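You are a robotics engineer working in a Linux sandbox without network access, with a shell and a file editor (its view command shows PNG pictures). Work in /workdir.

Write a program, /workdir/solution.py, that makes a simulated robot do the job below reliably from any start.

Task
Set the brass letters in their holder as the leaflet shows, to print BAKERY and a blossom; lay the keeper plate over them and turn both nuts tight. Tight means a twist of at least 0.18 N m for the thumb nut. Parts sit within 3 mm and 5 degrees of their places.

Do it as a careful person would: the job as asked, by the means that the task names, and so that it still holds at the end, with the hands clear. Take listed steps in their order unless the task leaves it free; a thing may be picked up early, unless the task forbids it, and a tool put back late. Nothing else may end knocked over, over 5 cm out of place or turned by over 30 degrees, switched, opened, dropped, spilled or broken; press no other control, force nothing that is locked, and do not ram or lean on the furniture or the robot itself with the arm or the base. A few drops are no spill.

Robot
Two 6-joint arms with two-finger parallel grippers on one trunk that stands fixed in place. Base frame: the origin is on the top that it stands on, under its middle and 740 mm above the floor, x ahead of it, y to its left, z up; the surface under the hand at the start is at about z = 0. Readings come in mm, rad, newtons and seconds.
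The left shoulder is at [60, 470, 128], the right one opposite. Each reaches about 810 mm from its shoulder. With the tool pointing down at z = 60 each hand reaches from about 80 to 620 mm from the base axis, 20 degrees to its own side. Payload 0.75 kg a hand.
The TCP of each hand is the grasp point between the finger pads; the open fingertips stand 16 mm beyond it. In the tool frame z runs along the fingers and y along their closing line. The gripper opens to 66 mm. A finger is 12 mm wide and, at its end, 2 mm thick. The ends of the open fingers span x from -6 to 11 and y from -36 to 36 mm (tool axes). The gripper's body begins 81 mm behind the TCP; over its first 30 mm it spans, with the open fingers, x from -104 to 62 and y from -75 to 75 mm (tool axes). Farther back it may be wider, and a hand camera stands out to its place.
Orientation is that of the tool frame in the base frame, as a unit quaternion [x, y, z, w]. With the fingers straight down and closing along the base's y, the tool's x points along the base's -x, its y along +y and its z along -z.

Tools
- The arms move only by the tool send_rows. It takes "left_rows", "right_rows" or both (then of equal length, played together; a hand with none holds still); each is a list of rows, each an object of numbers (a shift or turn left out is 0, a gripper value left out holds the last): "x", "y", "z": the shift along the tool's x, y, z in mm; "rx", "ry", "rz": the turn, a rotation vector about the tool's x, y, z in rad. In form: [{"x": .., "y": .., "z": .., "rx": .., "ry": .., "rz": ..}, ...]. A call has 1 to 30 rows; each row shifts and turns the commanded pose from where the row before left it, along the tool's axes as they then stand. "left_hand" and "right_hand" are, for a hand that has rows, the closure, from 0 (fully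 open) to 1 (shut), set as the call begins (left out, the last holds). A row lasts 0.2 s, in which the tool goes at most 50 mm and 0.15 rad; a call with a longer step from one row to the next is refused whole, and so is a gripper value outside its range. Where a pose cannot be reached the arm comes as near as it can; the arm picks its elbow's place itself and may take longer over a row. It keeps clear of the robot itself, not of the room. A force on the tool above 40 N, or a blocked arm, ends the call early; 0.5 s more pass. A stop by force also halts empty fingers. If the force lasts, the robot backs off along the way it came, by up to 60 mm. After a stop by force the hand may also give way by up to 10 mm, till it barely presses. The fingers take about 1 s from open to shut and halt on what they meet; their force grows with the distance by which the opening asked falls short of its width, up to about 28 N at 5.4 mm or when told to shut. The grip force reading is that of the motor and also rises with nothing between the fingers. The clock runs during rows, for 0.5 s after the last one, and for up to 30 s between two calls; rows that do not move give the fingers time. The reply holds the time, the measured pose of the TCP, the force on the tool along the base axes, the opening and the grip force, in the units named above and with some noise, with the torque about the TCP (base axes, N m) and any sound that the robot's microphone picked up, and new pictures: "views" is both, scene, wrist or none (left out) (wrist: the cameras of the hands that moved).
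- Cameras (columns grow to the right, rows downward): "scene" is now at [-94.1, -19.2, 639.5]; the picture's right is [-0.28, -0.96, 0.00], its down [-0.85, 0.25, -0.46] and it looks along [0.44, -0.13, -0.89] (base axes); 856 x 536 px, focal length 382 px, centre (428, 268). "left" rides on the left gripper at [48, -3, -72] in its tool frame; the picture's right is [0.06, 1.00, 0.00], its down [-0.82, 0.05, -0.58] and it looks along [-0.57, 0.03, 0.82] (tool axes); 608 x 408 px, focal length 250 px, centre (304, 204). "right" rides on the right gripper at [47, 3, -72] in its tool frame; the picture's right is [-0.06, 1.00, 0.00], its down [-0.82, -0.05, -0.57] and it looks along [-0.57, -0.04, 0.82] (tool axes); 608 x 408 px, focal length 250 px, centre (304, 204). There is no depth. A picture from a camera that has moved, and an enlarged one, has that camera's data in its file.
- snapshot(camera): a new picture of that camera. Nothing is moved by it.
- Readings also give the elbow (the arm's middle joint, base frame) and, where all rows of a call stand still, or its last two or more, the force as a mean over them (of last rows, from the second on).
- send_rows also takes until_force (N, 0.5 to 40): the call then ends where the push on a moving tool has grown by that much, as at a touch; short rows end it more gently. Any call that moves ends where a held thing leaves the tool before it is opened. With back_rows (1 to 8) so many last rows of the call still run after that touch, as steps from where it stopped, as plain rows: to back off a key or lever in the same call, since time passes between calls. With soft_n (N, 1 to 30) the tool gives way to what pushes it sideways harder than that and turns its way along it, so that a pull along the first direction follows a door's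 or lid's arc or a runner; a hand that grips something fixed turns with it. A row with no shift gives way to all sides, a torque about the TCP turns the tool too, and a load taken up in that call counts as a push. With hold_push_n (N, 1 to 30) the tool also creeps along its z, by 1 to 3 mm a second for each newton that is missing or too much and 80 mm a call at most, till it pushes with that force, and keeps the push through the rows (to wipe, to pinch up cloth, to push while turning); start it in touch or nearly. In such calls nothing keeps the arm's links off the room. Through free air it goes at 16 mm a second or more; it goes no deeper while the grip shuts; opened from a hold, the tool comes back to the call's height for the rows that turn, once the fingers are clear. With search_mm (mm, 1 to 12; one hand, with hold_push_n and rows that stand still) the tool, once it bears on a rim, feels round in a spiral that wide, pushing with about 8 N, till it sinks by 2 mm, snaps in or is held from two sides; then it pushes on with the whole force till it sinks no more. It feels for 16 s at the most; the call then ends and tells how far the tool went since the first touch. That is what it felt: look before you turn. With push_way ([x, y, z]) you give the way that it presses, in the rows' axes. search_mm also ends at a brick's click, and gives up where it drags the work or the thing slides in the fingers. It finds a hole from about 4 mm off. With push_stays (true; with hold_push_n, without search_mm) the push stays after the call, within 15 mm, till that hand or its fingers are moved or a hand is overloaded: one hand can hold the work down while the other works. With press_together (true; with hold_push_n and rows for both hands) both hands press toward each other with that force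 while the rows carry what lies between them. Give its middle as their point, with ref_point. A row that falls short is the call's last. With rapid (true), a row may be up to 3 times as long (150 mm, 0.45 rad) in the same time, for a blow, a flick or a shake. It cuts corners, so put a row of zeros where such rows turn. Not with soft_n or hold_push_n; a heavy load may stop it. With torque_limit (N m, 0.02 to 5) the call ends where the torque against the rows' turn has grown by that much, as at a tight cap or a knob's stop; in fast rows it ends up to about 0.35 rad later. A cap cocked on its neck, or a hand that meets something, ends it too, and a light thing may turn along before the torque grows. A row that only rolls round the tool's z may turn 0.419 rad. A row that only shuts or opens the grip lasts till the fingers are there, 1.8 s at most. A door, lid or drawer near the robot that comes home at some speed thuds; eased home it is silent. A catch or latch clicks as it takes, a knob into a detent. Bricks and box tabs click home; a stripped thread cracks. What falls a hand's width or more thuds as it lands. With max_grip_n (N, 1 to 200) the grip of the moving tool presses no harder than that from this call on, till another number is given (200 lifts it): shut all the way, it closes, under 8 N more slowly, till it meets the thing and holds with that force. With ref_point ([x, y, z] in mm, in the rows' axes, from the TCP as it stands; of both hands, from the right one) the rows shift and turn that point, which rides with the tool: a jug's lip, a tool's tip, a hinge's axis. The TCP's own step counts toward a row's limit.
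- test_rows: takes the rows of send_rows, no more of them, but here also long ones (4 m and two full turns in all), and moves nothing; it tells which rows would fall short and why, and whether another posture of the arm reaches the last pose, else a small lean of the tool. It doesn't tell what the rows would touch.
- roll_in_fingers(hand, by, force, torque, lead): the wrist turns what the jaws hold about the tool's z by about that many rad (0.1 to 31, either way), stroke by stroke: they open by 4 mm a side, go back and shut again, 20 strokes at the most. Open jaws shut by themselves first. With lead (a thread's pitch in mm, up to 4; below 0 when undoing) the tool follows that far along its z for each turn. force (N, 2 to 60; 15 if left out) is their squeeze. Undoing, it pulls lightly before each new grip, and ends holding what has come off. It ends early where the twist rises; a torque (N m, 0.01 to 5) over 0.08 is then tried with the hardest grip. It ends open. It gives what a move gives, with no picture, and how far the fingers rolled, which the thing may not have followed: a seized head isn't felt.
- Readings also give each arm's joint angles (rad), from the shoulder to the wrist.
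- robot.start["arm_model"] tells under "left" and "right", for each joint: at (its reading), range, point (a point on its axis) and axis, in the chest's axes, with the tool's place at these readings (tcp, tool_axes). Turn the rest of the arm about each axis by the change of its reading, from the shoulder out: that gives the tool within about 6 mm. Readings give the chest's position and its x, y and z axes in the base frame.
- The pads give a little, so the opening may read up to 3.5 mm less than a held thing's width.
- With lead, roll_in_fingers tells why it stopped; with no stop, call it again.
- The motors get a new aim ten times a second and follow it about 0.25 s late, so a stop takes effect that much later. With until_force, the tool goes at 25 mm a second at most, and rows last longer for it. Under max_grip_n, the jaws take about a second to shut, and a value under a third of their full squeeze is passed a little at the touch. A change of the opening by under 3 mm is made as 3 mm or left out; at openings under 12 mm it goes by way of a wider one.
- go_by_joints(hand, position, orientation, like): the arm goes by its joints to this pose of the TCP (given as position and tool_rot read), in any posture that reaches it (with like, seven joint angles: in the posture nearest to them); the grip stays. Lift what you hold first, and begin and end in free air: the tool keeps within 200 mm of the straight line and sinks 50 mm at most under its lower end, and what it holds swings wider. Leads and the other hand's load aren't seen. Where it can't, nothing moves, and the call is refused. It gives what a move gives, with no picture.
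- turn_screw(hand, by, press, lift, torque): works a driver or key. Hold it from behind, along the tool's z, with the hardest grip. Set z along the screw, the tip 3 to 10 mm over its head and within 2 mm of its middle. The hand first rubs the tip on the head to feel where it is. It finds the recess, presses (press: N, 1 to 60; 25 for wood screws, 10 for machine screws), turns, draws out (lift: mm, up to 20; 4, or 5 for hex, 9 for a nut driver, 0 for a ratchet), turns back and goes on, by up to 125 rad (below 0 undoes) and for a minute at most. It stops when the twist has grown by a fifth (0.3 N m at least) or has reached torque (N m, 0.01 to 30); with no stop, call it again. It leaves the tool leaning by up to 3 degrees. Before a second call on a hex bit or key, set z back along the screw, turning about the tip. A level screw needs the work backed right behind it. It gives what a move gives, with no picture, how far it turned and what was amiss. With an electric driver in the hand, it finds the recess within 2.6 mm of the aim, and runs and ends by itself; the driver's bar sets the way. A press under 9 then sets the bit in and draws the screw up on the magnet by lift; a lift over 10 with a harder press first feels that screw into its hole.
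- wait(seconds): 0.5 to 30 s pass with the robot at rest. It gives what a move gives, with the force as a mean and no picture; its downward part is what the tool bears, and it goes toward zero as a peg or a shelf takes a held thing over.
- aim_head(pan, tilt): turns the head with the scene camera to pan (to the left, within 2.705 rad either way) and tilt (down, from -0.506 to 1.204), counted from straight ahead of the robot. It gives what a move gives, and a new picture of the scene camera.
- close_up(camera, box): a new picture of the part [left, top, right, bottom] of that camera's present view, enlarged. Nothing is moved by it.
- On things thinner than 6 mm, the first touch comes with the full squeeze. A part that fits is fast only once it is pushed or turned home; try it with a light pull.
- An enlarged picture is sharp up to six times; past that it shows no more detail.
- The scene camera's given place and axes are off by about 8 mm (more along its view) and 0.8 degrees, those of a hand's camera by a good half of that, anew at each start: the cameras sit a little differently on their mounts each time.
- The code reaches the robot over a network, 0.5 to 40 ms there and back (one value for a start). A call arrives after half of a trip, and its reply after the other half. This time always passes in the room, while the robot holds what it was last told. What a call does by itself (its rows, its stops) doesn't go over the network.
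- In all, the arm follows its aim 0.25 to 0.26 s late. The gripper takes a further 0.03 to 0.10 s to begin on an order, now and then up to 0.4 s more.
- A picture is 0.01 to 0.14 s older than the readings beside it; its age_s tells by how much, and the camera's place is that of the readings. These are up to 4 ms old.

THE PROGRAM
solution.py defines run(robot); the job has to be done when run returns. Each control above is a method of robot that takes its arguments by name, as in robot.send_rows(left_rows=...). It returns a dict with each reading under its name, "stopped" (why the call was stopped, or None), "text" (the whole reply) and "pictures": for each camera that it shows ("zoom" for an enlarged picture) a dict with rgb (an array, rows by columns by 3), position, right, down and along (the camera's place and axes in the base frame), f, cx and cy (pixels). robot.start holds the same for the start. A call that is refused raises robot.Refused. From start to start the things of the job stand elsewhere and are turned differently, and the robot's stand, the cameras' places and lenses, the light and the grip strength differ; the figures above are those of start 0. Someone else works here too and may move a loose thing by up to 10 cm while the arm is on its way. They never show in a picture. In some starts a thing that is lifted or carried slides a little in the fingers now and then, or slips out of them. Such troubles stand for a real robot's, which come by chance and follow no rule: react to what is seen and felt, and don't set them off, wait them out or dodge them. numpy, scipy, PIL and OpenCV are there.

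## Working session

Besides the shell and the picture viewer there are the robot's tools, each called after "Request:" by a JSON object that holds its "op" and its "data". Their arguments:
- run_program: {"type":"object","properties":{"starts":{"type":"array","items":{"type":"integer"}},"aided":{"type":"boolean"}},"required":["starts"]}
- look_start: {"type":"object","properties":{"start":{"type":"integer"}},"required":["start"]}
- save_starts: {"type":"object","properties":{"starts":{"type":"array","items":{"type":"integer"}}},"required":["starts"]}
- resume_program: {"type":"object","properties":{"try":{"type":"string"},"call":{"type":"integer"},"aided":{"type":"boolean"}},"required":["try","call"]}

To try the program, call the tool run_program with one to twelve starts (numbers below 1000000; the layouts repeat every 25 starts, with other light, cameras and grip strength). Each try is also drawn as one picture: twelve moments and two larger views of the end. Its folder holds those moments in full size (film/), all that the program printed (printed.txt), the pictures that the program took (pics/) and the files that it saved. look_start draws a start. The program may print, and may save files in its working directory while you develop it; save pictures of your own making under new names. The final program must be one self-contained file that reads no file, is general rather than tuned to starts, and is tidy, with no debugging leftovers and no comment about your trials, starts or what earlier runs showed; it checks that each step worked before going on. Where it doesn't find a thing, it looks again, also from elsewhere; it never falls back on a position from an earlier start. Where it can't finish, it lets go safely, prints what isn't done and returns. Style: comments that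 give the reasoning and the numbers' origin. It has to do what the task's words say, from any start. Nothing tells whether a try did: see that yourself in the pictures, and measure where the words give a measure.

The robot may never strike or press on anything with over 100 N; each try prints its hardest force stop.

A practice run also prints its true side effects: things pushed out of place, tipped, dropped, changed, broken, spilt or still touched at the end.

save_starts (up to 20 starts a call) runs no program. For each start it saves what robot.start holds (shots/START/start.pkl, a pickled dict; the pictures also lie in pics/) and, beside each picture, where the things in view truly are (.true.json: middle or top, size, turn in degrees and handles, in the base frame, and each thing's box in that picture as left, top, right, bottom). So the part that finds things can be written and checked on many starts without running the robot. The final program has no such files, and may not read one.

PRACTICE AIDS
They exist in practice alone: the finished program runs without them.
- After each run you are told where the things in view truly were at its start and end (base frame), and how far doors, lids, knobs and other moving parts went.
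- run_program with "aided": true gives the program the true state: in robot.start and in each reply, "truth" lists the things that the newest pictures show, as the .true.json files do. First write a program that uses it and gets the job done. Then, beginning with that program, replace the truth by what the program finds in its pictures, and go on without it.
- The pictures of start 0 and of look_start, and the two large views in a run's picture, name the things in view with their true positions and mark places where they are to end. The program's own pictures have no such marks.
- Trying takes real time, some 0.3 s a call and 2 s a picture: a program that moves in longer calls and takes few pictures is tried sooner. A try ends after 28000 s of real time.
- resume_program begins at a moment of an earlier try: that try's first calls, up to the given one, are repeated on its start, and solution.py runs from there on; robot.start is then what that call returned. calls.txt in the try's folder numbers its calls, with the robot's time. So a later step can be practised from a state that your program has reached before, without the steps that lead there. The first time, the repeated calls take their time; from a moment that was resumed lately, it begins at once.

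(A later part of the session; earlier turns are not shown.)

```bash
cd /workdir && cat src/p5_arm.py
```

```text
# ---------------------------------------------------------------------------
# The arms
# ---------------------------------------------------------------------------

# Links, as in robot.start["arm_model"].
SHOULDERS = {"left": np.array([60, 470, 128.2]), "right": np.array([60, -470, 128.2])}
UPPER_ARM, FOREARM, HAND = np.array([60.0, 0.0, 300.0]), 300.0, 199.7
STRETCH = 585.0                         # from shoulder to wrist, with the elbow still a little bent
OPEN, TIP = 66.0, 16.0                  # the widest opening; fingertips beyond the TCP
PAD = 4.3                               # the pads' middle along the tool's x
DOWN = turn(x=np.pi)                    # the tool upright, its x along a part's x
CRUISE = 90.0                           # TCP height at which a load clears all on the table

# A finger as its camera sees it, measured from its pad: outline, and a body round it.
FINGER_OUTLINE = np.array([(13.2, 15, -9.5), (8.9, 0.4, 16.3), (-0.2, -0.4, 14.3), (-11.2, 3, -8)])
FINGER = np.array([(x, y, z) for xs, ys, z in (((-0.5, 9), (0, 2), 16), ((-12, 13.2), (0, 15), -9),
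                                               ((-25, 20), (4, 40), -45)) for x in xs for y in ys])
# The gripper's body from above: rail, camera and the overhang behind.
BODY_OUTLINE = [(25, 75), (57, 20), (57, -20), (25, -75), (-25, -75), (-104, -12), (-104, 12), (-25, 75)]
GRIPPER = np.concatenate([edge([(x, y, z) for x, y in BODY_OUTLINE], ANY, 12)[:, 0] for z in (-78, -115)])


def forward(side, q):
    upper, fore = turn(z=q[0]) @ turn(y=q[1]), turn(z=q[0]) @ turn(y=q[1] + q[2])
    wrist = SHOULDERS[side] + carry(upper, UPPER_ARM) + FOREARM * fore[:3, 2]
    return shift(*wrist) @ fore @ turn(z=q[3]) @ turn(y=q[4]) @ turn(z=q[5]) @ shift(z=HAND)


def backward(side, T):
    """The six joint angles for a tool pose, elbow up."""
    wrist = T[:3, 3] - HAND * T[:3, 2] - SHOULDERS[side]
    d, a, b = norm(wrist), norm(UPPER_ARM), FOREARM
    line, waist = np.arccos(wrist[2] / d), np.arctan2(wrist[1], wrist[0])
    upper = line - np.arccos(min(1, (a * a + d * d - b * b) / (2 * a * d))) - np.arctan2(UPPER_ARM[0], UPPER_ARM[2])
    fore = line + np.arccos(min(1, (b * b + d * d - a * a) / (2 * b * d)))
    M = (turn(z=waist) @ turn(y=fore)).T @ T
    return np.array([waist, upper, fore - upper, np.arctan2(M[1, 2], M[0, 2]),
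                     np.arccos(M[2, 2]), np.arctan2(M[2, 1], -M[2, 0])])


def leeway(side, T):
    """How far (mm, a rad counting as 60) the arm is from its full stretch and its joints' limits."""
    q = backward(side, T)
    stretch = norm(T[:3, 3] - HAND * T[:3, 2] - SHOULDERS[side])
    return min(STRETCH - stretch, 60 * min(3.0 - q[2], 1.2 - abs(q[3]), q[4] - 0.35, 2.1 - q[4], 2.9 - abs(q[5])))


def fingers(opening):
    one = FINGER + (0, opening / 2, 0)
    return one, one * (1, -1, 1)


def room(points, boxes):
    """The least distance from the points to the boxes, beyond what each wants left free."""
    return min(norm(np.maximum(np.abs(carry(inv(T), points)) - half, 0), axis=1).min() - free
               for T, half, free in boxes)


class Arm:
    def __init__(self, link, side):
        self.link, self.side = link, side
        self.aim = self.reading()       # the commanded pose
        self.lead = np.zeros(6)         # of the aim over the reading, since the last settle()
        self.leads = []                 # the same for each settle() at this place
        self.error = np.zeros(3)        # from where the survey put a part to where the hand found it
        self.bias = np.eye(3)           # from the tool's attitude as read to the true one
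        self.eye = View(link.call("snapshot", camera=side)["pictures"][side])
        self.mount = inv(self.aim) @ self.eye.T
        self.load = self.grip = None    # the part in the hand, and its pose in the tool's axes
        self.source = None              # where it was taken from
        self.shut = self.calibrated = False

    def reading(self):
        readings = self.link.readings
        return pose(readings[self.side + "_position"], Rotation.from_quat(readings[self.side + "_tool_rot"]).as_matrix())

    @property
    def tool(self):
        T = self.reading()
        return pose(T[:3, 3], self.bias @ T[:3, :3])

    @property
    def held(self):
        return self.tool @ self.grip

    @property
    def opening(self):
        return self.link.readings[self.side + "_gripper_width"]

    @property
    def lift(self):
        """The force with which the hand pulls upward."""
        return -self.link.readings[self.side + "_ft_force"][2]

    @property
    def wrist(self):
        return self.link.readings[self.side + "_joint angles"][6]

    def aim_for(self, T):
        return pose(T[:3, 3] + self.lead[:3], turn(*self.lead[3:])[:3, :3] @ self.bias.T @ T[:3, :3])

    def rows(self, aims, stride, sweep=0.14):
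        rows, last = [], self.aim
        for aim in aims:
            n = int(max(norm((aim - last)[:3, 3]) / stride, norm(rotvec(inv(last) @ aim)) / sweep)) + 1
            for k in range(n):
                step = inv(blend(last, aim, k / n)) @ blend(last, aim, (k + 1) / n)
                rows.append(dict(zip(("x", "y", "z", "rx", "ry", "rz"), map(float, (*step[:3, 3], *rotvec(step))))))
            last = aim
        return rows

    def send(self, rows, **options):
        """Play the rows; True if the torque limit ended them. Any other early end is trouble."""
        for k in range(0, len(rows), 30):
            reply = self.link.call("send_rows", **{self.side + "_rows": rows[k:k + 30]}, **options)
            if reply["stopped"]:
                self.aim = self.reading()
                if "torque grew" in reply["stopped"]:
                    return True
                if "left the tool" in reply["stopped"]:
                    self.load = None
                raise Trouble(f"the {self.side} arm {reply['stopped'].split(';')[0]}")
            if "out of reach" in reply["text"]:
                self.aim = self.reading()
                raise Shortfall(f"the {self.side} arm can't reach there")
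        return False

    def command(self, aims, stride, **options):
        self.send(self.rows(aims, stride), **options)
        self.aim = aims[-1]

    def move(self, path, stride=30):
        self.command([self.aim_for(T) for T in path], stride)

    def outward(self, near, far):
        """The shift that brings the tool between these distances from its shoulder."""
        out = self.tool[:2, 3] - SHOULDERS[self.side][:2]
        return out * (np.clip(norm(out), near, far) / norm(out) - 1)

    def fly(self, path, stride=30):
        """Move through free air. If that falls short, ease the joints so that the next move can begin."""
        try:
            self.move(path, stride)
        except Shortfall:
            T = self.tool
            easy = shift(*T[:2, 3] + self.outward(220, 480), max(T[2, 3], CRUISE))
            self.move([easy @ turn(z=heading(T @ DOWN)) @ DOWN], 15)
            raise

    def rise(self, by):
        """Straight up; but beside the shoulder, which is wider higher up, a little outward too."""
        self.fly([shift(*np.clip(self.outward(170, np.inf), -12, 12), by) @ self.tool], 15)

    def draw_up(self, by):
        """Lift off something narrow. Shoulder, elbow and wrist reverse, so each is first given twice
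        its friction; else they start one by one and swing the tool 5 mm toward the shoulder."""
        start = forward(self.side, backward(self.side, self.aim) + (0, -0.02, -0.022, 0, 0.017, 0))
        self.command([start, raised(start, by)], 6)

    def settle(self, T):
        """Come to T so that it repeats to half a millimetre. Friction leaves each joint
        up to 0.011 rad short of its aim, so all six back off and come in from one side."""
        if self.leads:
            self.lead = np.mean(self.leads[-4:], 0)
        aim = self.aim_for(T)
        q = backward(self.side, aim)
        back = backward(self.side, raised(aim, 18)) - q
        # The waist swings away from the mast, and the forearm's roll undoes most of that.
        away = np.sign(np.cross(aim[:3, 3] - SHOULDERS[self.side], aim[:3, 3])[2])
        back[[0, 1, 3, 5]] = 0.018 * away, min(back[1], -0.032), -0.035 * away, 0.04
        self.command([forward(self.side, q + back * s) for s in (1, 1, 0.6, 0.3, 0.1, 0, 0)], 20)
        now = self.reading()
        self.lead = np.r_[(self.aim - now)[:3, 3], rotvec(self.aim @ inv(now))]
        self.leads.append(self.lead)

    def set_opening(self, opening):
        self.shut = opening == 0
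        self.command([self.aim] * 6, 1, **{self.side + "_hand": float(np.clip(1 - opening / OPEN, 0, 1))})

    def roll(self, angle, step, torque=None, about=0.0):
        """Turn clockwise about the tool's z, or a parallel at x = about; True if this torque (N m) ended it."""
        n = int(abs(angle) / step) + 1
        options = {"torque_limit": torque} if torque else {}
        options.update({"ref_point": [about, 0.0, 0.0]} if about else {})
        stopped = self.send([{"rz": float(angle / n)}] * n, **options)
        if not stopped:
            self.aim = self.aim @ shift(about) @ turn(z=angle) @ shift(-about)
        return stopped

    def look(self, point, zoom):
        self.eye.T = self.tool @ self.mount
        return self.link.close_up(self.side, self.eye, point, zoom)

    def hidden(self, view, load=True):
        """Mask of what the fingers and their load hide."""
        bodies = [carry(self.tool, finger) for finger in fingers(self.opening)]
        if load and self.load is not None:
            bodies += [carry(self.held, body) for body in self.load.solids]
        return view.cover(bodies)

    def level(self, T, facing=None):
        """T is truly level and, if given, has this heading: the rest is the error of the tool's reading."""
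        fix = turn(z=0 if facing is None else wrap(facing - heading(T))) @ turn(*np.cross(T[:3, 2], UP))
        self.bias = fix[:3, :3] @ self.bias
        tcp = shift(*self.tool[:3, 3])
        return tcp @ fix @ inv(tcp) @ T

    def calibrate(self):
        """The camera sits some 3 mm off its given place, and 6 mm along its view: find it from the open fingers."""
        self.set_opening(OPEN)
        view = self.look(carry(self.tool, (4, 0, 10)), 2.1)
        one = FINGER_OUTLINE + (0, self.opening / 2, 0)
        edges = np.concatenate([edge(line, DARK, step, (0, 0, 0), closed=False)
                                for k, step in enumerate((1, 0.4, 1))
                                for line in (one[k:k + 2][::-1], one[k:k + 2] * (1, -1, 1))])
        # Fitted in the camera's own axes, from guesses that cover three times its usual error.
        edges, spread = placed(inv(self.mount), edges), [4, 4, 8, 0.008, 0.008, 0.008]
        offsets = itertools.product(range(-9, 10, 3), range(-9, 10, 3), range(-20, 21, 5))
        T, quality = best_fit(view, edges, [view.T @ shift(*at) for at in offsets], spread, 1.5, prior=view.T)
        if quality > 0.6:
            self.mount, self.calibrated = self.mount @ inv(T) @ view.T, True

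    def route(self, goal, leaflet):
        """The way to the goal: up, out into the open, round the mast, in and down."""
        def clear(T):
            p = T[:3, 3].copy()
            p[2] = max(p[2], CRUISE)
            # The gripper sweeps 106 mm as it turns; the leaflet's face is 55 mm back at its height.
            x, y, _ = carry(inv(leaflet), p)
            p -= leaflet[:3, 1] * np.clip(min(y + 80, 340 - abs(x)), 0, None)
            for _ in range(10):
                for centre, radius in ((SHOULDERS[self.side][:2], 210), (np.zeros(2), 165)):
                    p[:2] = centre + (p[:2] - centre) * max(1, radius / norm(p[:2] - centre))
                wrist = p - HAND * T[:3, 2] - SHOULDERS[self.side]
                p[:2] -= wrist[:2] * max(0, 1 - np.sqrt((STRETCH - 10) ** 2 - wrist[2] ** 2) / norm(wrist[:2]))
            return pose(p, T[:3, :3])

        def facing(T):
            return turn(z=np.arctan2(*(T[:2, 3] - SHOULDERS[self.side][:2])[::-1]))

        start = self.tool
        a, b = clear(start), clear(goal)
        # The wrist can't roll through its stop, where the tool's x faces away from the shoulder.
        rolls = [(heading(T @ DOWN) - heading(facing(T))) % (2 * np.pi) for T in (a, b)]
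        leans = [turn(z=-heading(T @ DOWN)) @ pose(R=T[:3, :3]) for T in (a, b)]
        middle = []
        for s in np.linspace(0, 1, 2 + int(max(apart(a, b) / 40, abs(rolls[1] - rolls[0]) / 0.14))):
            at = shift(*(a + (b - a) * s)[:3, 3])
            middle.append(clear(at @ facing(at) @ turn(z=rolls[0] + (rolls[1] - rolls[0]) * s) @ blend(*leans, s)))
        return [raised(start, a[2, 3] - start[2, 3]), *middle, raised(goal, b[2, 3] - goal[2, 3]), goal]

    def reaches(self, goal, leaflet, play):
        """Ask the robot, which guards its own body, about the way there and play mm round the goal."""
        path = self.route(goal, leaflet)
        path = path[1:-3:len(path) // 20 + 1] + path[-3:]
        path += [shift(x * play, y * play, -play / 2) @ goal @ turn(z=(x + y) * play / 140)
                 for x, y in ((1, 0), (0, 1), (-1, 0), (0, -1))]
        rows = self.rows([self.aim_for(T) for T in path], 4000, np.pi)
        return "fall short" not in self.link.call("test_rows", **{self.side + "_rows": rows})["text"]
```

```bash
cd /workdir && cat src/p6_job.py
```

```text
# ---------------------------------------------------------------------------
# The job
# ---------------------------------------------------------------------------

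SPARE = 7.0                             # gap at each finger as it comes down or lets go
EMPTY = 10.0                            # an opening under this holds none of the parts
TILTED = [8, 8, 8, 0.05, 0.05, 0.05]    # spread of a fit in a hand's picture
LEAN = 0.75                             # the most: then the gripper's body nearly touches the table
TIGHT = 0.18                            # N m, as the task asks
FIRST_TURN = 1.2                        # a third of it already takes a nut into its thread
PITCH = 1.0                             # of the M6 thread


def grasp(part, spin=0, lean=0.0, middle=None):
    """The tool's pose in a part's axes, spun by some degrees and leaning about the closing line."""
    height = part.tips + 4 * abs(np.sin(lean))
    # A nut that is spun has to lie near the axis that the wrist rolls about.
    middle = middle or (1.5 if part.round and lean == 0 else PAD)
    return shift(z=height) @ turn(z=np.radians(spin)) @ turn(y=lean) @ DOWN @ shift(-middle, 0, -TIP)


def righting(part, hold):
    """How to put down a part that is held so. A tipped block is turned back as far as the hand can
    lean, if that brings it within 0.4 rad of its next stable attitude, into which it then sinks."""
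    angle = min(part.tipped, LEAN + np.arctan2(-hold[0, 2], -hold[2, 2]))
    useful = part.tipped and abs(hold[1, 1]) > 0.99 and angle > part.tipped - 0.4
    return part.resting(turn(y=-angle)) if useful else None


def span(part, hold):
    """The part's width between the fingers."""
    return 2 * (part.grip[1] if part.round else np.abs(hold[:2, 1]) @ part.grip)


def room_for(arm, T, opening, boxes):
    """The room (mm) that arm and hand have to spare at the tool pose T; below 0 there is none."""
    reach = min(leeway(arm.side, T), leeway(arm.side, raised(T, CRUISE - T[2, 3])))
    if reach < 0:
        return reach - 100
    tips = [f[:4] + (f[4:8] - f[:4]) * s for f in fingers(opening) for s in (0, 0.3, 0.6, 1)]
    return min(reach, carry(T, GRIPPER)[:, 2].min() - 4, room(carry(T, np.concatenate([GRIPPER, *tips])), boxes))


def room_to_take(arm, part, T, hold, boxes):
    return room_for(arm, T @ hold, span(part, hold) + 2 * SPARE, boxes)


class Job:
    def __init__(self, robot):
        self.link = Link(robot)
        self.left, self.right = Arm(self.link, "left"), Arm(self.link, "right")
        self.scene = Scene(self.link)
        self.tight = set()
        self.misses = collections.Counter()  # ways of taking a thing that were tried in vain
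        self.variant = 0                # 1 or 2 after a failed step: then the hand looks from elsewhere

    # ----- getting about

    def travel(self, arm, goal):
        leaflet = shift(400) @ ACROSS if self.scene.leaflet is None else self.scene.leaflet
        arm.fly(arm.route(goal, leaflet))
        arm.leads = []

    def park(self, arm, inward=0):
        """Out to the side, where the hand hides nothing from the head camera."""
        y = SHOULDERS[arm.side][1]
        goal = shift(270, y - np.sign(y) * inward, 220) @ turn(z=np.pi) @ DOWN
        if apart(arm.tool, goal) > 20:
            self.travel(arm, goal)

    def prepare(self, arm):
        """Calibrate the hand's camera; if the fingers don't show well, over another background."""
        for inward in (0, 60, 120, 180):
            if not arm.calibrated:
                self.park(arm, inward)
                arm.calibrate()
        self.park(arm)
        if not arm.calibrated:
            raise Trouble(f"the {arm.side} camera doesn't make out its fingers")

    # ----- taking and putting down

    def sight(self, arm, part, T, first):
        """The part's pose near T, as the hand's camera sees it."""
        view = arm.look(carry(T, (0, 0, part.top)), 1.0 if part is KEEPER else 2.5)
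        if first and (part.round or part.tipped):
            # There is no glyph to search for, and polished faces may show light or dark.
            guesses = [T @ shift(x, y) for x in range(-16, 17, 4) for y in range(-16, 17, 4)]
            T = best_fit(view, part.edges, guesses, part.spread, 2, arm.hidden(view))[0]
        elif first:
            T = search(view, part.mark, T, 18, 1.5, fan(9, 1.5))[0]
        T, quality = fit(view, part.edges, T, part.spread, 1.5, arm.hidden(view))
        if quality < 0.5 or tilt(T) > 0.15:
            raise Trouble(f"the {part.name} is not where it was")
        return arm.level(T)

    def reach(self, arm, part, T, hold):
        """Bring the open fingers down beside the part; returns its pose as the hand sees it."""
        above = part.top + 5 - carry(hold, (0, 0, TIP))[2]
        lookout = raised(T @ hold, above + 20 + 10 * self.variant)
        self.travel(arm, raised(lookout, 5))
        arm.set_opening(span(part, hold) + 2 * SPARE)
        arm.settle(lookout)
        surveyed, T = T, self.sight(arm, part, T, True)
        arm.error = (T - surveyed)[:3, 3]
        # Two pictures have to agree, or someone is just moving it.
        for _ in range(6):
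            arm.settle(raised(T @ hold, above))
            before, T = T, self.sight(arm, part, T, False)
            if apart(before, T) < 2.5 and apart(arm.tool, T @ hold) < 1.5:
                break
        else:
            raise Trouble(f"the hand doesn't come to rest over the {part.name}")
        arm.move([T @ hold], 8)
        short = (arm.tool - T @ hold)[2, 3]
        if 1.5 < short < 5:             # so little is the joints' friction
            arm.command([raised(arm.aim, -short)], 4)
        if (arm.tool - T @ hold)[2, 3] > 3:
            raise Trouble(f"the fingers didn't get down beside the {part.name}")
        return T

    def pick(self, arm, part, T, hold):
        T = self.reach(arm, part, T, hold)
        arm.set_opening(0)
        # A block that is taken askew either stays so or turns square to the pads.
        skew = 0 if part.round else (heading(hold @ DOWN) + np.pi / 4) % (np.pi / 2) - np.pi / 4
        miss, skew = min((abs(span(part, turn(z=-a) @ hold) - 1.2 - arm.opening), a) for a in (0, skew))
        # The pads give, so the opening reads up to 3.5 mm short. A tipped block is held by foot or body.
        if miss > (9 if part.tipped else 3.3):
            raise Trouble(f"the fingers missed the {part.name}")
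        T = T @ turn(z=skew)
        arm.load, arm.grip, arm.source = part, inv(arm.tool) @ T, shift(*-arm.error) @ T
        arm.grip[1, 3] = 0
        arm.rise(55)
        self.check_grip(arm)

    def check_grip(self, arm, view=None, down=False):
        """Measure anew how the load sits in the fingers: it may have slid."""
        part = arm.load
        if arm.opening < EMPTY:
            arm.load = None
            raise Trouble(f"the {part.name} slipped out of the fingers")
        if part is KEEPER:
            view = arm.look(carry(arm.tool, (-40, 0, TIP)), 2.0)  # only its far end tells its place lengthwise
        view = view or arm.look(carry(arm.tool, (4, 0, 10)), 2.5)
        # Of a block in the holder only the top shows, and it can only have been pushed up.
        edges, spread = (part.mark, [0.05, 0.3, 4, 1e-4, 1e-4, 0.01]) if down else (part.edges, part.spread)
        before, hidden = arm.held, arm.hidden(view, False)
        T, quality = fit(view, edges, before, spread, 1.5, hidden)
        if quality < 0.6 and not down:
            slid = [before @ shift(x, 0, z) @ turn(y=a) for x in (-4, 0, 4) for z in (0, -4) for a in fan(8, 8)]
            T, quality = best_fit(view, edges, slid, spread, 1.5, hidden)
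        if quality < 0.45:
            raise Trouble(f"the {part.name} sits badly in the fingers")
        arm.grip = inv(arm.tool) @ T

    def let_go(self, arm):
        arm.set_opening(arm.opening + 2 * SPARE)
        arm.load = None
        arm.rise(45)

    def put_down(self, arm, T):
        goal = shift(*arm.error) @ T @ inv(arm.grip)
        self.travel(arm, raised(goal, 40))
        arm.settle(raised(goal, 14))
        # The table's height is known only to some millimetres: go down till the hand stays behind.
        for depth in range(-8, 15, 3):
            arm.move([raised(goal, -depth)], 8)
            if arm.tool[2, 3] > goal[2, 3] - depth + 3:
                break
        self.let_go(arm)

    def free_spot(self, arm, part, hold, boxes):
        """A clear place where this hand can put the part and the right hand can take it well."""
        attitude = righting(part, hold)
        then = grasp(part, lean=LEAN if part.tipped and attitude is None else 0)
        attitude = np.eye(4) if attitude is None else attitude

        def spare(S):
            mine = room_to_take(arm, part, S @ attitude, hold, boxes)
            return mine if mine < 0 else min(mine, room_to_take(self.right, part, S, then, boxes))

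        spots = [shift(x, y) for x in range(60, 380, 15) for y in range(-375, 120, 15)]
        spots = [S @ turn(z=k * np.pi / 2) for S in spots for k in range(-1, 3)
                 if apart(S, shift(*SHOULDERS[arm.side])) < 700 and room(carry(S, oval(20, 20, 5)), boxes) > 3]
        spots.sort(key=lambda S: apart(S, shift(200, -100)) / 100 - min(spare(S), 25))
        return next((S @ attitude for S in spots[:12]
                     if spare(S) > 2 and arm.reaches(S @ attitude @ hold, self.scene.leaflet, 6)
                     and self.right.reaches(S @ then, self.scene.leaflet, 6)), None)

    def ways(self, thing, boxes):
        """The ways of taking a thing that leave room, the plainest first."""
        part, found = thing.part, []
        # Leaning, the hand gets in beside a shoulder or the mast.
        leans = np.arange(-3, 4) * LEAN / 3
        for arm, spin, lean in itertools.product((self.right, self.left), range(0, 360, 15), leans):
            T, hold = thing.T @ turn(z=np.radians(spin - spin % part.period)), grasp(part, spin % part.period, lean)
            spare = room_to_take(arm, part, T, hold, boxes)
            if spare > 0:
                # Only the upright right hand, square to the thing, can go on to set it.
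                direct = arm is self.right and lean == 0 and spin % part.period == 0 and not part.tipped
                skew = abs((spin % part.period + 45) % 90 - 45)
                key = (arm.side, spin, lean, *np.round(thing.blob[:2, 3] / 20))
                cost = 15 * (not direct) + 12 * abs(lean) + skew / 2 + 10 * self.misses[key] - min(spare, 6)
                cost += 40 * (righting(part, hold) is None)
                found.append((cost + abs(wrap(heading(T @ hold @ DOWN) + np.pi / 2)) / 2, key, arm, T, hold, direct))
        return [way[1:] for way in sorted(found, key=lambda way: way[0])]

    def fetch(self, thing):
        """Get the thing into the right hand; False if it first had to be put within its reach."""
        part, boxes = thing.part, self.scene.obstacles(thing)
        self.scene.loose.remove(thing)
        for play, (key, arm, T, hold, direct) in itertools.product((7, 2), self.ways(thing, boxes)[:50]):
            if not arm.reaches(T @ hold, self.scene.leaflet, play):
                continue
            spot = None if direct else self.free_spot(arm, part, hold, boxes)
            if direct or spot is not None:
                self.misses[key] += 1
                self.pick(arm, part, T, hold)
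                self.misses.clear()
                if not direct:
                    self.put_down(arm, spot)
                return direct
        raise Trouble(f"no hand can get at the {part.name}")

    # ----- blocks and keeper

    def sight_holder(self, arm, view, holder, first):
        """The holder's pose from its own edges and the glyphs that are set."""
        seated, hidden = self.scene.seated, arm.hidden(view)
        glyphs = [placed(T, part.mark) for part, T in seated]
        if first and seated:
            holder = search(view, np.concatenate(glyphs), holder, 18, 1.5, fan(6, 1))[0]
        elif first:
            holder = search(view, HOLDER.mark[HOLDER.mark[:, 0, 0] > 40], holder, 18, 0.8, fan(6, 1))[0]
            holder = fit(view, HOLDER.mark, holder, TILTED, 2.5, hidden)[0]
        edges = placed(self.scene.cover, KEEPER.edges) if self.scene.covered else HOLDER.edges
        edges = edges[view.shows(carry(holder, edges[:, 0]))]
        behind = view.cover([carry(holder @ T, solid) for part, T in seated for solid in part.solids])
        edges = edges[behind[tuple(view.project(carry(holder, edges[:, 0]))[:, ::-1].astype(int).T)] == 0]
        # The arm's tilt error hardly changes over a short way, and one picture tells it only to a degree.
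        spread, slack = (TILTED, 2) if first else ([3, 3, 3, 0.003, 0.003, 0.02], 1.2)
        holder, quality = fit(view, np.concatenate([edges, *glyphs]), holder, spread, slack, hidden)
        if quality < 0.4:
            raise Trouble("the hand's camera doesn't make out the holder")
        return arm.level(holder, heading(self.scene.holder))

    def observe(self, arm, holder, first=False, down=False):
        """Load and holder from one picture, so that the arm's errors drop out."""
        view = arm.look(carry(arm.tool, (14, 0, 20)), 1.0 if first else 2.0)
        self.check_grip(arm, None if first else view, down)
        return self.sight_holder(arm, view, holder, first)

    def approach(self, arm, place):
        """Carry the load to this place in the holder's axes; returns the holder as the hand sees it."""
        goal = raised(self.scene.holder @ place @ inv(arm.grip), 6 * self.variant)
        self.travel(arm, raised(goal, 10))
        arm.settle(goal)
        return self.observe(arm, self.scene.holder, True)

    def align(self, arm, holder, place, tolerance):
        """Correct until all corners of the load are within the tolerance (along, across) of this place."""
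        corners = arm.load.body
        for _ in range(8):
            arm.settle(holder @ place @ inv(arm.grip))
            holder = self.observe(arm, holder)
            if (np.abs(carry(inv(holder @ place) @ arm.held, corners) - corners)[:, :2] < tolerance).all():
                break
        return holder

    def set_block(self, thing):
        if not self.fetch(thing):
            return
        arm, place = self.right, slot(self.scene.seated, thing.part)

        def tool_at(x, z):
            return holder @ place @ shift(x, 0, z) @ inv(arm.grip)

        # An empty holder is known by its end, which shows only from further along.
        holder = self.approach(arm, place @ shift(0 if self.scene.seated else 40, 0, RELIEF + 14))
        for _ in range(4):
            # The whole row has 1.5 mm of play. So each block comes down beside its neighbour and, once
            # its foot is in, pushes the row together: the soft joints turn 4 mm too far into some 5 N.
            # The last has to lean on its neighbour before it meets the rim.
            holder = self.align(arm, holder, place @ shift(-2.5, 0, RELIEF + 4), (1.5, 0.8))
            entry = [(2.5, DEPTH + 4), (3, DEPTH)] if thing.part is LINE[-1] else [(-1, DEPTH + 1), (0, 3)]
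            arm.move([tool_at(*at) for at in [(-2.5, RELIEF - 3), *entry, (4, 2.5), (3, 0), (2, -2)]], 4)
            holder = self.observe(arm, holder, down=True)
            if (inv(holder @ place) @ arm.held)[2, 3] < DEPTH / 2.5:
                return self.let_go(arm)
            # Up and away from the neighbour, so as not to drag it along.
            arm.move([tool_at(-5, 6), tool_at(-5, RELIEF + 14)], 10)
        raise Trouble(f"the {thing.part.name} doesn't go home")

    def sink_keeper(self, arm, holder, goal):
        """Lower the keeper over the blocks; True if both its ends got past their faces."""
        def ends():
            return carry(inv(self.observe(arm, holder)) @ arm.held, [(WINDOW[0], 0, 0), (-WINDOW[0], 0, 0)])[:, 2]

        # In short stages: pressed onto the blocks with 10 N it would twist out of the fingers.
        for z in (10, 7, 4):
            arm.move([raised(goal, z)], 4)
            if arm.tool[2, 3] > goal[2, 3] + z + 2.5 and arm.lift < -6:
                break
        right, left = ends()
        if abs(right - left) > 4:
            # One end hangs on its block. The other is on its stud, which limits a push lengthwise.
            push = shift(*holder[:3, 0] * 12 * np.sign(right - left))
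            arm.move([raised(goal, 4), push @ raised(goal, 4), raised(goal, 4)], 4)
            right, left = ends()
        return max(right, left) < FACE - DEPTH - 3.5

    def lay_keeper(self):
        arm = self.right
        # Should it lie on the table, the fingertips have to stay above that.
        self.pick(arm, KEEPER, self.scene.keeper, raised(grasp(KEEPER), 3 * (self.scene.keeper[2, 3] < 4)))
        # Its holes clear the studs by 1 mm and its window the row by 1.2 mm: aim between the two. Seen at
        # a slant, its rounded edges put it 1.2 mm too far off. The wrist rolls 0.007 rad on as it sinks.
        middle = shift(-1.2, np.mean([T[1, 3] for _, T in self.scene.seated]) / 2) @ turn(z=-0.007)
        holder = self.approach(arm, raised(middle, RELIEF - DEPTH + 13))
        for aside in (0, 0, -1.2, 1.2, -0.6, 0.6):
            place = shift(aside) @ middle
            holder = self.align(arm, holder, raised(place, RELIEF - DEPTH + 3), (0.7, 0.9))
            goal = holder @ place @ inv(arm.grip)
            if self.sink_keeper(arm, holder, goal):
                arm.move([raised(goal, 2)], 4)
                return self.let_go(arm)
            arm.draw_up(18)
        raise Trouble("the keeper doesn't go home")

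    # ----- the nuts

    def sweep(self, arm, x):
        """The headings, first and last, between which the hand can turn a nut on this stud."""
        stud = shift(*carry(self.scene.holder, (x, 0, THICK)))
        outward = np.arctan2(*(stud[:2, 3] - SHOULDERS[arm.side][:2])[::-1])
        tall = [box for box in self.scene.obstacles() if box[1][2] > 50]
        runs = itertools.groupby(outward - np.arange(0.4, 5.9, 0.1),
                                 lambda a: room_for(arm, stud @ turn(z=a) @ grasp(NUT), OPEN, tall) > 0)
        headings = max((list(run) for free, run in runs if free), key=len, default=[])
        if len(headings) < 20:
            raise Trouble("the hand has no room to turn the nut")
        return headings[3 * self.variant], headings[-1]

    def sight_stud(self, arm, holder, x):
        """The place of a stud's tip in the holder's axes, as this hand sees both."""
        view = arm.look(carry(holder, (x, 0, STUD_TOP)), 4)
        guesses = [holder @ shift(x + a, b) for a in np.arange(-4.5, 5, 1.5) for b in (-1.5, 0, 1.5)]
        T, quality = best_fit(view, STUD_TIP, guesses, LEVEL, 0.5)
        if quality < 0.58:
            raise Trouble("the stud's tip is not in sight")
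        return shift(*carry(inv(holder) @ T, (0, 0, STUD_TOP)))

    def catches(self, arm, tip):
        """Lower the nut on the stud's tip and turn it a little; True if it then stands a light pull."""
        # It sinks by 1.1 mm to the thread; the rest of the way presses it there with some 6 N.
        arm.move([tip @ shift(z=-2.7) @ inv(arm.grip)], 3)
        axis = shift(*arm.held[:3, 3])
        arm.load = None                 # from now on it must not be carried off: the holder would come along
        arm.command([axis @ turn(z=-a) @ inv(axis) @ arm.aim for a in np.arange(0.1, FIRST_TURN, 0.1)], 3)
        down, level = arm.aim, arm.tool[2, 3]
        # The first 8 mm or so of a lift only take up the joints' friction, which reads as 3 to 5 N.
        # The holder would come up from about 12 N on.
        for lift in range(4, 30, 2):
            arm.command([raised(down, lift)], 4)
            if arm.lift > 8:
                break
            if arm.tool[2, 3] > level + 5:
                arm.load = NUT
                arm.rise(20)
                return False
        arm.command([raised(down, 2)], 6)
        return True

    def start_nut(self, thing, x):
        """Set a nut on its stud and give it a first turn, so that it stays there."""
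        if not self.fetch(thing):
            return
        arm = self.right
        first, last = self.sweep(arm, x)
        facing = turn(z=np.clip(-np.pi / 2 - 0.3 * self.variant, last + FIRST_TURN, first) - heading(self.scene.holder))
        # First from where the glyphs show; then from beside the stud, which the nut would hide.
        holder = self.approach(arm, shift(x - np.sign(x) * 30, 0, STUD_TOP + 18) @ facing)
        arm.settle(holder @ shift(x, 0, STUD_TOP + 10) @ facing @ shift(-17) @ inv(arm.grip))
        holder = self.observe(arm, holder)
        tip = self.sight_stud(arm, holder, x) @ facing
        # The chamfer takes the nut from 1.2 mm off; if it didn't, try round about.
        for aside in ((0.4, 0), (0.4, 0), (1.6, 0), (-0.8, 0), (0.4, 1.2), (0.4, -1.2)):
            holder = self.align(arm, holder, tip @ shift(*aside, 3), (0.5, 0.5))
            if self.catches(arm, holder @ tip @ shift(*aside)):
                return self.let_go(arm)
            if tilt(DOWN @ arm.grip) > 0.1:
                raise Trouble("the nut has tilted in the fingers")
        raise Trouble("the nut doesn't catch its thread")

    def grip_nut(self, arm):
        arm.set_opening(0)
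        if not 2 * NUT_RADIUS - 4 < arm.opening < 2 * NUT_RADIUS + 2:
            raise Trouble("the fingers missed the nut")

    def run_down(self, arm, T, sweep):
        """Spin the nut at T down to the keeper, in strokes of this angle; returns where it then is."""
        hold = grasp(SET_NUT)
        T = self.reach(arm, SET_NUT, T, hold)
        start = arm.wrist
        for _ in range(int(9 * 2 * np.pi / sweep) + 2):  # 7 mm of thread, and some to spare
            self.grip_nut(arm)
            seated = arm.roll(sweep - (arm.wrist - start), 0.2, TIGHT * 0.8)
            sunk = PITCH * (arm.wrist - start) / (2 * np.pi)
            if seated:
                self.let_go(arm)
                return raised(T, -sunk)
            self.tight.clear()          # the keeper may settle, so the other nut is tried again
            arm.set_opening(2 * NUT_RADIUS + 2 * SPARE)
            arm.roll(start - arm.wrist, 0.4)
            arm.command([raised(arm.aim, -sunk)], 5)
            # Fingertips that sank onto the keeper would rub there and feign a tight nut.
            T = self.sight(arm, SET_NUT, raised(T, -sunk), False)
            if apart(arm.tool, T @ hold) > 3 or not -2.5 < (arm.tool - T @ hold)[2, 3] < 1.5:
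                arm.move([raised(arm.tool, 30)], 15)
                T = self.reach(arm, SET_NUT, T, hold)
        raise Trouble("the nut doesn't come down")

    def tighten(self, x):
        arm = self.right
        first, last = self.sweep(arm, x)
        T = self.run_down(arm, shift(*self.scene.nuts[x][:3, 3]) @ turn(z=first), first - last)
        # The last twist: slowly, and on the middle of the pads, where they slip only at some 0.35 N m.
        # The stop on torque leaves the joints' friction out. A weak grip gets a smaller margin.
        for margin in (1.6, 1.4, 1.25, 1.1):
            T = self.reach(arm, SET_NUT, T, grasp(SET_NUT, middle=PAD))
            self.grip_nut(arm)
            tight = arm.roll(0.6, 0.02, margin * TIGHT, PAD)
            self.let_go(arm)
            if tight:
                return self.tight.add(x)
        raise Trouble("the nut doesn't get tight")

    # ----- the whole

    def undone(self):
        scene = self.scene
        steps = [f"set the {part.name}" for part in LINE[len(scene.seated):]]
        steps += [] if scene.covered else ["lay the keeper on"]
        for x, side in ((STUD, "right"), (-STUD, "left")):
            # A nut that is down shows 5 mm over the holder, one that is just started 12 mm.
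            down = x in scene.nuts and scene.nuts[x][2, 3] < HOLDER_TOP + 9
            steps += [] if down and x in self.tight else [f"tighten the {side} nut"]
        return steps

    def step(self):
        """Do the first thing that the survey shows to be undone."""
        scene = self.scene
        x = STUD if "tighten the right nut" in self.undone() else -STUD
        if len(scene.seated) < len(LINE):
            self.set_block(scene.find(LINE[len(scene.seated)]))
        elif not scene.covered:
            self.lay_keeper()
        elif x in scene.nuts:
            self.tighten(x)
        else:
            self.start_nut(scene.find(NUT), x)

    def withdraw(self, arm):
        """Put down what the hand still holds, and park it."""
        if arm.load is not None and arm.opening > EMPTY:
            arm.rise(np.clip(CRUISE - arm.tool[2, 3], 0, 35))
            spot = self.scene.rest if arm.load is KEEPER else self.free_spot(
                arm, arm.load, inv(arm.grip), self.scene.obstacles())
            self.put_down(arm, arm.source if spot is None else spot)
        elif arm.shut:
            self.let_go(arm)
        self.park(arm)

    def abandon(self, arm):
        """The last resort: lower the load where it is, till it touches, and let go."""
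        if arm.load is not None:
            with contextlib.suppress(Trouble):
                arm.command([raised(arm.aim, -arm.held[2, 3] - 10)], 8, until_force=10)
        self.let_go(arm)

    def run(self):
        setbacks = Trouble, self.link.robot.Refused
        rounds = collections.Counter()  # by the steps that are left
        while max(rounds.values(), default=0) < 12:
            try:
                for arm in (self.left, self.right):
                    self.withdraw(arm)
                    self.prepare(arm)
                self.scene.survey()
                if not self.undone():
                    return print("Done.")
                self.step()
                self.variant = 0
            except setbacks as trouble:
                print(f"Trying again: {trouble}.")
                self.variant = (self.variant + 1) % 3
            rounds[tuple(self.undone())] += 1
        for arm in (self.left, self.right):
            try:
                self.withdraw(arm)
            except setbacks:
                with contextlib.suppress(*setbacks):
                    self.abandon(arm)
        print("Not done: " + ", ".join(self.undone()))


def run(robot):
    Job(robot).run()
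```

```bash
cd /workdir && cat src/p0_head.py src/p1_geom.py src/p3_parts.py
```

```text
"""Set BAKERY and a blossom in the type holder, lay the keeper on, tighten both nuts.

Between steps both hands are parked and the head camera surveys the table. The
next step is chosen from what it sees, so a part that was moved or lost is simply
fetched again. The arms' readings are millimetres and degrees off, so all fine
work is aimed with the hand's camera, which sees fingers, load and goal at once.
"""
import collections
import contextlib
import itertools

import cv2
import numpy as np
from scipy.spatial.transform import Rotation

# ---------------------------------------------------------------------------
# Poses: 4 x 4 matrices, lengths in mm, angles in rad
# ---------------------------------------------------------------------------

inv, norm = np.linalg.inv, np.linalg.norm
UP = np.array([0.0, 0.0, 1.0])


def pose(p=(0, 0, 0), R=np.eye(3)):
    T = np.eye(4)
    T[:3, :3], T[:3, 3] = R, p
    return T


def shift(x=0.0, y=0.0, z=0.0):
    return pose((x, y, z))


def turn(x=0.0, y=0.0, z=0.0):
    """The pure turn with this rotation vector."""
    return pose(R=cv2.Rodrigues(np.array([x, y, z], float))[0])


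def raised(T, by):
    return shift(z=by) @ T


def nudge(step):
    return shift(*step[:3]) @ turn(*step[3:])


def rotvec(T):
    return Rotation.from_matrix(np.array(T[:3, :3])).as_rotvec()


def carry(T, points):
    return np.asarray(points, float) @ T[:3, :3].T + T[:3, 3]


def heading(T):
    """The turn about the vertical, read off the y axis, which a lean leaves level."""
    return np.arctan2(-T[0, 1], T[1, 1])


def tilt(T):
    return np.arccos(np.clip(T[2, 2], -1, 1))


def wrap(angle):
    return (angle + np.pi) % (2 * np.pi) - np.pi


def blend(A, B, s):
    """The pose at the fraction s of the way from A to B."""
    T = A @ turn(*rotvec(inv(A) @ B) * s)
    T[:3, 3] += (B - A)[:3, 3] * s
    return T


def apart(A, B):
    """The level distance between two poses."""
    return norm((A - B)[:2, 3])


def oblong(a, b, z=0.0):
    """Corners of a rectangle with these half sides, clockwise from above."""
    return np.array([(-a, -b, z), (-a, b, z), (a, b, z), (a, -b, z)], float)


def oval(a, b, z=0.0, n=16):
    t = -np.arange(n) * 2 * np.pi / n
    return np.stack([a * np.cos(t), b * np.sin(t), np.full(n, z)], 1)


# ---------------------------------------------------------------------------
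# The parts, measured from enlarged pictures. Origins: middle of the underside;
# of the holder, the middle of its top. A set block has the holder's axes.
# ---------------------------------------------------------------------------

# Block width, and the glyph's outlines as seen from above (x right, y up).
GLYPHS = {
    "B": (18.0, "-6.76,-5.78 -7.3,-4.61 -7.5,-3.33 -7.4,-2.01 -6.76,-0.78 -6.03,-0.2 -5.14,0.2 -3.58,0.59 "
          "-5.29,1.76 -6.12,3.04 -6.27,4.31 -6.17,5.24 -5.63,6.42 -4.61,7.2 -2.84,7.74 0,7.84 "
          "7.45,7.84 7.45,6.86 5.49,6.47 5.49,-6.47 7.45,-6.86 7.45,-7.84 -1.76,-7.84 -3.87,-7.5 "
          "-5.59,-6.81 ; -2.5,-6.03 -1.37,-6.42 1.67,-6.42 1.67,-0.24 -1.47,-0.24 -2.94,-1.03 "
          "-3.48,-2.5 -3.43,-4.07 -3.14,-5.19 ; -1.47,1.62 -0.49,1.27 1.67,1.27 1.67,6.42 "
          "-0.78,6.42 -1.57,6.03 -2.06,5.39 -2.3,3.92 -2.01,2.21"),
    "A": (19.85, "-8.38,-7.84 -8.38,-6.86 -7.2,-6.52 -1.71,7.84 1.71,7.84 7.2,-6.52 8.38,-6.86 8.38,-7.84 "
          "3.58,-7.84 3.58,-6.86 5.54,-6.52 4.12,-2.65 -1.67,-2.65 -3.14,-6.52 -1.42,-6.86 "
          "-1.42,-7.84 ; -1.23,-1.27 3.63,-1.27 1.18,5.34"),
    "K": (21.2, "-9.02,-7.84 -9.02,-6.86 -7.5,-6.47 -0.73,2.11 -5.83,6.47 -7.74,6.86 -7.74,7.84 "
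          "-2.25,7.84 -2.25,6.86 -3.53,6.52 3.28,0.49 3.28,6.47 1.27,6.86 1.27,7.84 9.02,7.84 "
          "9.02,6.86 7.06,6.47 7.06,-6.47 9.02,-6.86 9.02,-7.84 1.08,-7.84 1.08,-6.86 3.28,-6.47 "
          "3.28,-1.52 2.01,-0.39 -3.77,-7.84"),
    "E": (17.45, "-7.06,-7.84 -7.2,-3.23 -5.93,-3.23 -5.24,-6.22 1.42,-6.37 1.42,-0.59 -2.5,-0.59 "
          "-2.89,-2.35 -4.12,-2.35 -4.12,2.65 -2.89,2.65 -2.5,0.93 1.42,0.93 1.42,6.42 -4.56,6.32 "
          "-5,3.72 -6.17,3.72 -6.17,7.84 7.2,7.84 7.2,6.86 5.24,6.47 5.24,-6.47 7.2,-6.86 7.2,-7.84"),
    "R": (20.1, "8.38,-7.84 0.73,-7.84 0.73,-6.86 2.74,-6.47 2.74,-1.27 0.93,-1.27 -3.43,-7.84 "
          "-8.57,-7.84 -8.57,-6.86 -6.86,-6.47 -2.84,-0.98 -4.8,0.2 -5.63,1.76 -5.83,2.99 "
          "-5.78,4.46 -5.39,5.54 -4.66,6.42 -3.23,7.25 -0.78,7.84 8.57,7.84 8.57,6.86 6.62,6.47 "
          "6.62,-6.47 8.38,-6.86 ; -0.88,0.49 0.29,0.2 2.74,0.2 2.74,6.42 0.59,6.42 -0.39,6.27 "
          "-1.32,5.83 -1.76,5.24 -2.01,4.41 -2.06,2.69 -1.71,1.32"),
    "Y": (19.7, "-4.56,-7.84 -4.56,-6.86 -2.06,-6.47 -2.06,-1.76 -6.57,6.52 -8.33,6.86 -8.33,7.84 "
          "-2.79,7.84 -2.79,6.86 -4.66,6.52 -1.27,0.29 2.16,6.52 0.15,6.86 0.15,7.84 8.33,7.84 "
          "8.33,6.86 6.52,6.52 1.81,-1.76 1.81,-6.47 4.31,-6.86 4.31,-7.84"),
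    "P": (16.7, "-1.62,-7.84 -1.62,-6.86 0.98,-6.47 0.98,-1.81 -2.89,-1.62 -4.46,-1.13 -5.59,-0.34 "
          "-6.37,0.73 -6.81,2.3 -6.81,4.02 -6.32,5.68 -5,6.96 -2.84,7.69 -0.69,7.84 6.81,7.84 "
          "6.81,6.86 4.8,6.47 4.8,-6.47 6.62,-6.86 6.62,-7.84 ; 0.98,-0.34 0.98,6.42 -0.54,6.42 "
          "-1.67,6.08 -2.35,5.54 -2.74,4.66 -2.89,2.55 -2.6,1.03 -1.91,0.2 -1.08,-0.2"),
    "F": (16.4, "-1.86,-7.84 -1.86,-6.86 0.88,-6.47 0.88,-0.98 -3.04,-0.98 -3.43,-2.74 -4.66,-2.74 "
          "-4.66,2.25 -3.43,2.25 -3.04,0.54 0.88,0.54 0.88,6.42 -5.05,6.32 -5.49,3.72 -6.66,3.72 "
          "-6.66,7.84 6.66,7.84 6.66,6.86 4.7,6.47 4.7,-6.47 6.66,-6.86 6.66,-7.84"),
}
FOOT, BODY = 14.0, 10.6                 # half lengths of a block's foot and body
FOOT_TOP, FACE, RELIEF = 7.2, 21.0, 23.0  # heights of foot, body and glyph
HOLDER_TOP = 21.0                       # above the table
POCKET, DEPTH = (68.95, 14.55), 7.3      # half sides, inside a chamfer of 1 mm
STUD, STUD_TOP = 102.65, 13.1            # the M6 studs stand at x = +-STUD
PLATE, WINDOW, THICK = (117.6, 24.0), (70.0, 11.8), 5.0  # the keeper
REST_TOP = 14.0                         # the keeper waits on a wooden rest
NUT_RADIUS, NUT_TOP = 13.05, 10.5


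class Part:
    """half: half sides; grip: half widths along x and y where fingers take it; tips: how
    low their tips go; mark: the outline to search for; edges: all that is fitted."""

    def __init__(self, name, half, top, grip, tips, mark, more=()):
        self.name, self.half, self.top, self.grip, self.tips, self.mark = name, half, top, grip, tips, mark
        self.edges = np.concatenate([mark, *more])
        self.body = np.r_[oblong(*half), oblong(*half, top)]
        self.round, self.period = False, 360  # it is the same after a turn by so many degrees
        self.spread = [6, 6, 6, 0.05, 0.05, 0.05]  # of a fit in a hand's picture
        self.solids = [self.body]       # convex pieces that hide what lies behind
        self.tipped, self.lying = 0, []  # see make_lying()

    def resting(self, T):
        """The turn T, shifted so that the part touches the table over the origin."""
        corners = carry(T, np.concatenate(self.solids))
        return shift(*-corners.mean(0)[:2], -corners[:, 2].min()) @ T


def make_lying(block, edges, spin, angle, next_angle):
    """The block as it lies when spun and then tipped about y, with its glyph toward +x.
    A turn back by part.tipped brings it to its next stable attitude, at next_angle."""
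    T = block.resting(turn(y=angle) @ turn(z=spin))
    solids = [carry(T, solid) for solid in block.solids]
    *half, top = np.abs(np.concatenate(solids)).max(0)
    part = Part(block.name, half, top, half, 5.0, placed(T, edges))
    part.solids, part.tipped = solids, angle - next_angle
    return part


def make_block(name, width, loops):
    w = width / 2
    more = [edge(oblong(w, BODY, FACE), ANY, 0.7), edge(oblong(w, FOOT), ANY, 0.7, -UP)]
    for s in (1, -1):
        end, ledge = (0, s, 0), (0, s, 0.3)
        lines = [([(-w, s * y, z), (w, s * y, z)], facing) for y, z, facing in
                 ((FOOT, 0, end), (FOOT, FOOT_TOP, ledge), (BODY, FOOT_TOP, end), (BODY, FACE, end))]
        lines += [([(s * w, -y, z), (s * w, y, z)], (s, 0, 0)) for y, z in ((FOOT, 0), (BODY, FACE))]
        for x in (w, -w):
            a, b, c, d = ((x, s * y, z) for y, z in ((FOOT, 0), (FOOT, FOOT_TOP), (BODY, FOOT_TOP), (BODY, FACE)))
            lines += [([a, b, c, d], (x, 0, 0)), ([a, b], end), ([c, d], end)]
        more += [edge(line, ANY, 0.7, facing, closed=False) for line, facing in lines]
    mark = np.concatenate([edge(loop, BRIGHT, 0.5) for loop in loops])
    # The fingertips stay 3 mm over its foot, so that they clear the holder.
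    part = Part(name, (w, FOOT), RELIEF, (w, BODY), FOOT_TOP + 3.3, mark, more)
    tiers = (w, FOOT, 0, FOOT_TOP), (w, BODY, FOOT_TOP, FACE), (w - 1.5, 8, FACE, RELIEF)
    part.solids = [np.r_[oblong(x, y, low), oblong(x, y, high)] for x, y, low, high in tiers]
    # Dropped, it may land on a side, on an end (drooping, as the foot is longer) or on its glyph.
    side = np.pi / 2
    end = side + np.arctan2(FOOT - BODY, FACE - FOOT_TOP)
    part.lying = [make_lying(part, np.concatenate(more)[::2], *how)
                  for how in ((0, side, 0), (side, end, 0), (side, np.pi, end))]
    return part


def make_holder():
    a, b = POCKET
    more = [edge(oblong(a + 1, b + 1), ANY, 1.0)]
    for z, rise in ((-1, 0.5), (-DEPTH, 0)):
        corners = oblong(a, b, z)
        for k, inward in enumerate(((1, 0), (0, -1), (-1, 0), (0, 1))):
            more.append(edge(corners[[k, (k + 1) % 4]], ANY, 1.0, (*inward, rise), closed=False))
    more += [edge(oval(2.05, 2.05, STUD_TOP) + (x, 0, 0), ANY, 0.5) for x in (STUD, -STUD)]
    # Its room is that of the wooden jig round it.
    return Part("holder", (140, 38), 0, None, None, edge(oblong(PLATE[0], 26.2), GREY_ON_WOOD, 1.5), more)


def make_keeper():
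    mark = np.r_[edge(oblong(*PLATE, THICK), BLUE_BLACK, 1.5), edge(oblong(*WINDOW, THICK)[::-1], BLUE_BLACK, 1.5)]
    part = Part("keeper", PLATE, THICK, PLATE, -2.0, mark)
    # Its walls are black too: where one faces the camera, the outline is that wall's lower edge.
    upper, lower = mark.copy(), placed(shift(z=-THICK), mark)
    wall = np.cross(UP, mark[:, 1])
    upper[:, 3], lower[:, 3] = 0.15 * UP - wall, 0.15 * UP + wall
    holes = [edge(oval(4.05, 4.05, THICK) + (x, 0, 0), ANY, 0.7) for x in (STUD, -STUD)]
    part.edges = np.concatenate([upper, lower, *holes])
    part.spread[3] = 1e-4               # so narrow that its roll doesn't show
    rail, end = oblong(PLATE[0], (PLATE[1] - WINDOW[1]) / 2), oblong((PLATE[0] - WINDOW[0]) / 2, PLATE[1])
    part.solids = [np.r_[piece, piece + (0, 0, THICK)] + s * (np.array([*PLATE, 0]) - piece.max(0))
                   for piece in (rail, end) for s in (1, -1)]
    return part


def make_nut(kind):
    mark = np.r_[edge(oval(NUT_RADIUS, NUT_RADIUS, NUT_TOP, 24), kind, 1.1),
                 edge(oval(3.3, 3.3, NUT_TOP)[::-1], kind, 0.6)]
    part = Part("nut", (13, 13), NUT_TOP, (13, 13), 3.5, mark)
    part.edges[:, 2] = ANY              # its polished top may mirror the black hand
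    part.round, part.period, part.solids = True, 15, [np.r_[oval(13, 13), oval(13, 13, NUT_TOP)]]
    part.spread = [6, 6, 6, 0.02, 0.02, 1e-4]
    return part


BLOCKS = {name: make_block(name, width, [[[*map(float, p.split(",")), RELIEF] for p in loop.split()]
                                         for loop in text.split(";")])
          for name, (width, text) in GLYPHS.items()}
BLOCKS["blossom"] = make_block("blossom", 20.2, [oval(1.69, 1.69, RELIEF)] + [
    carry(turn(z=k * np.pi / 3) @ shift(5.47), oval(3.04, 2.04, RELIEF)) for k in range(6)])
BLOCKS["blossom"].period = 180
HOLDER, KEEPER = make_holder(), make_keeper()
KEEPER_OUTLINE = KEEPER.edges.copy()    # for the head camera, which sees it flat black
KEEPER.edges[:, 2] = ANY                # seen from a hand, at a slant, it may mirror something bright
NUT, SET_NUT = make_nut(GREY_ON_TABLE), make_nut(BRIGHT)  # on the table, and on the black keeper
STUD_TIP = np.r_[edge(oval(2.05, 2.05, STUD_TOP), ANY, 0.3), edge(oval(3, 3, STUD_TOP - 0.95), ANY, 0.3)]

# The leaflet sets the type mirrored: seen from the robot the glyphs stand
# upright and run from B on the right (the holder's +x) to the blossom on the left.
LINE = [BLOCKS[name] for name in ("B", "A", "K", "E", "R", "Y", "blossom")]
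```

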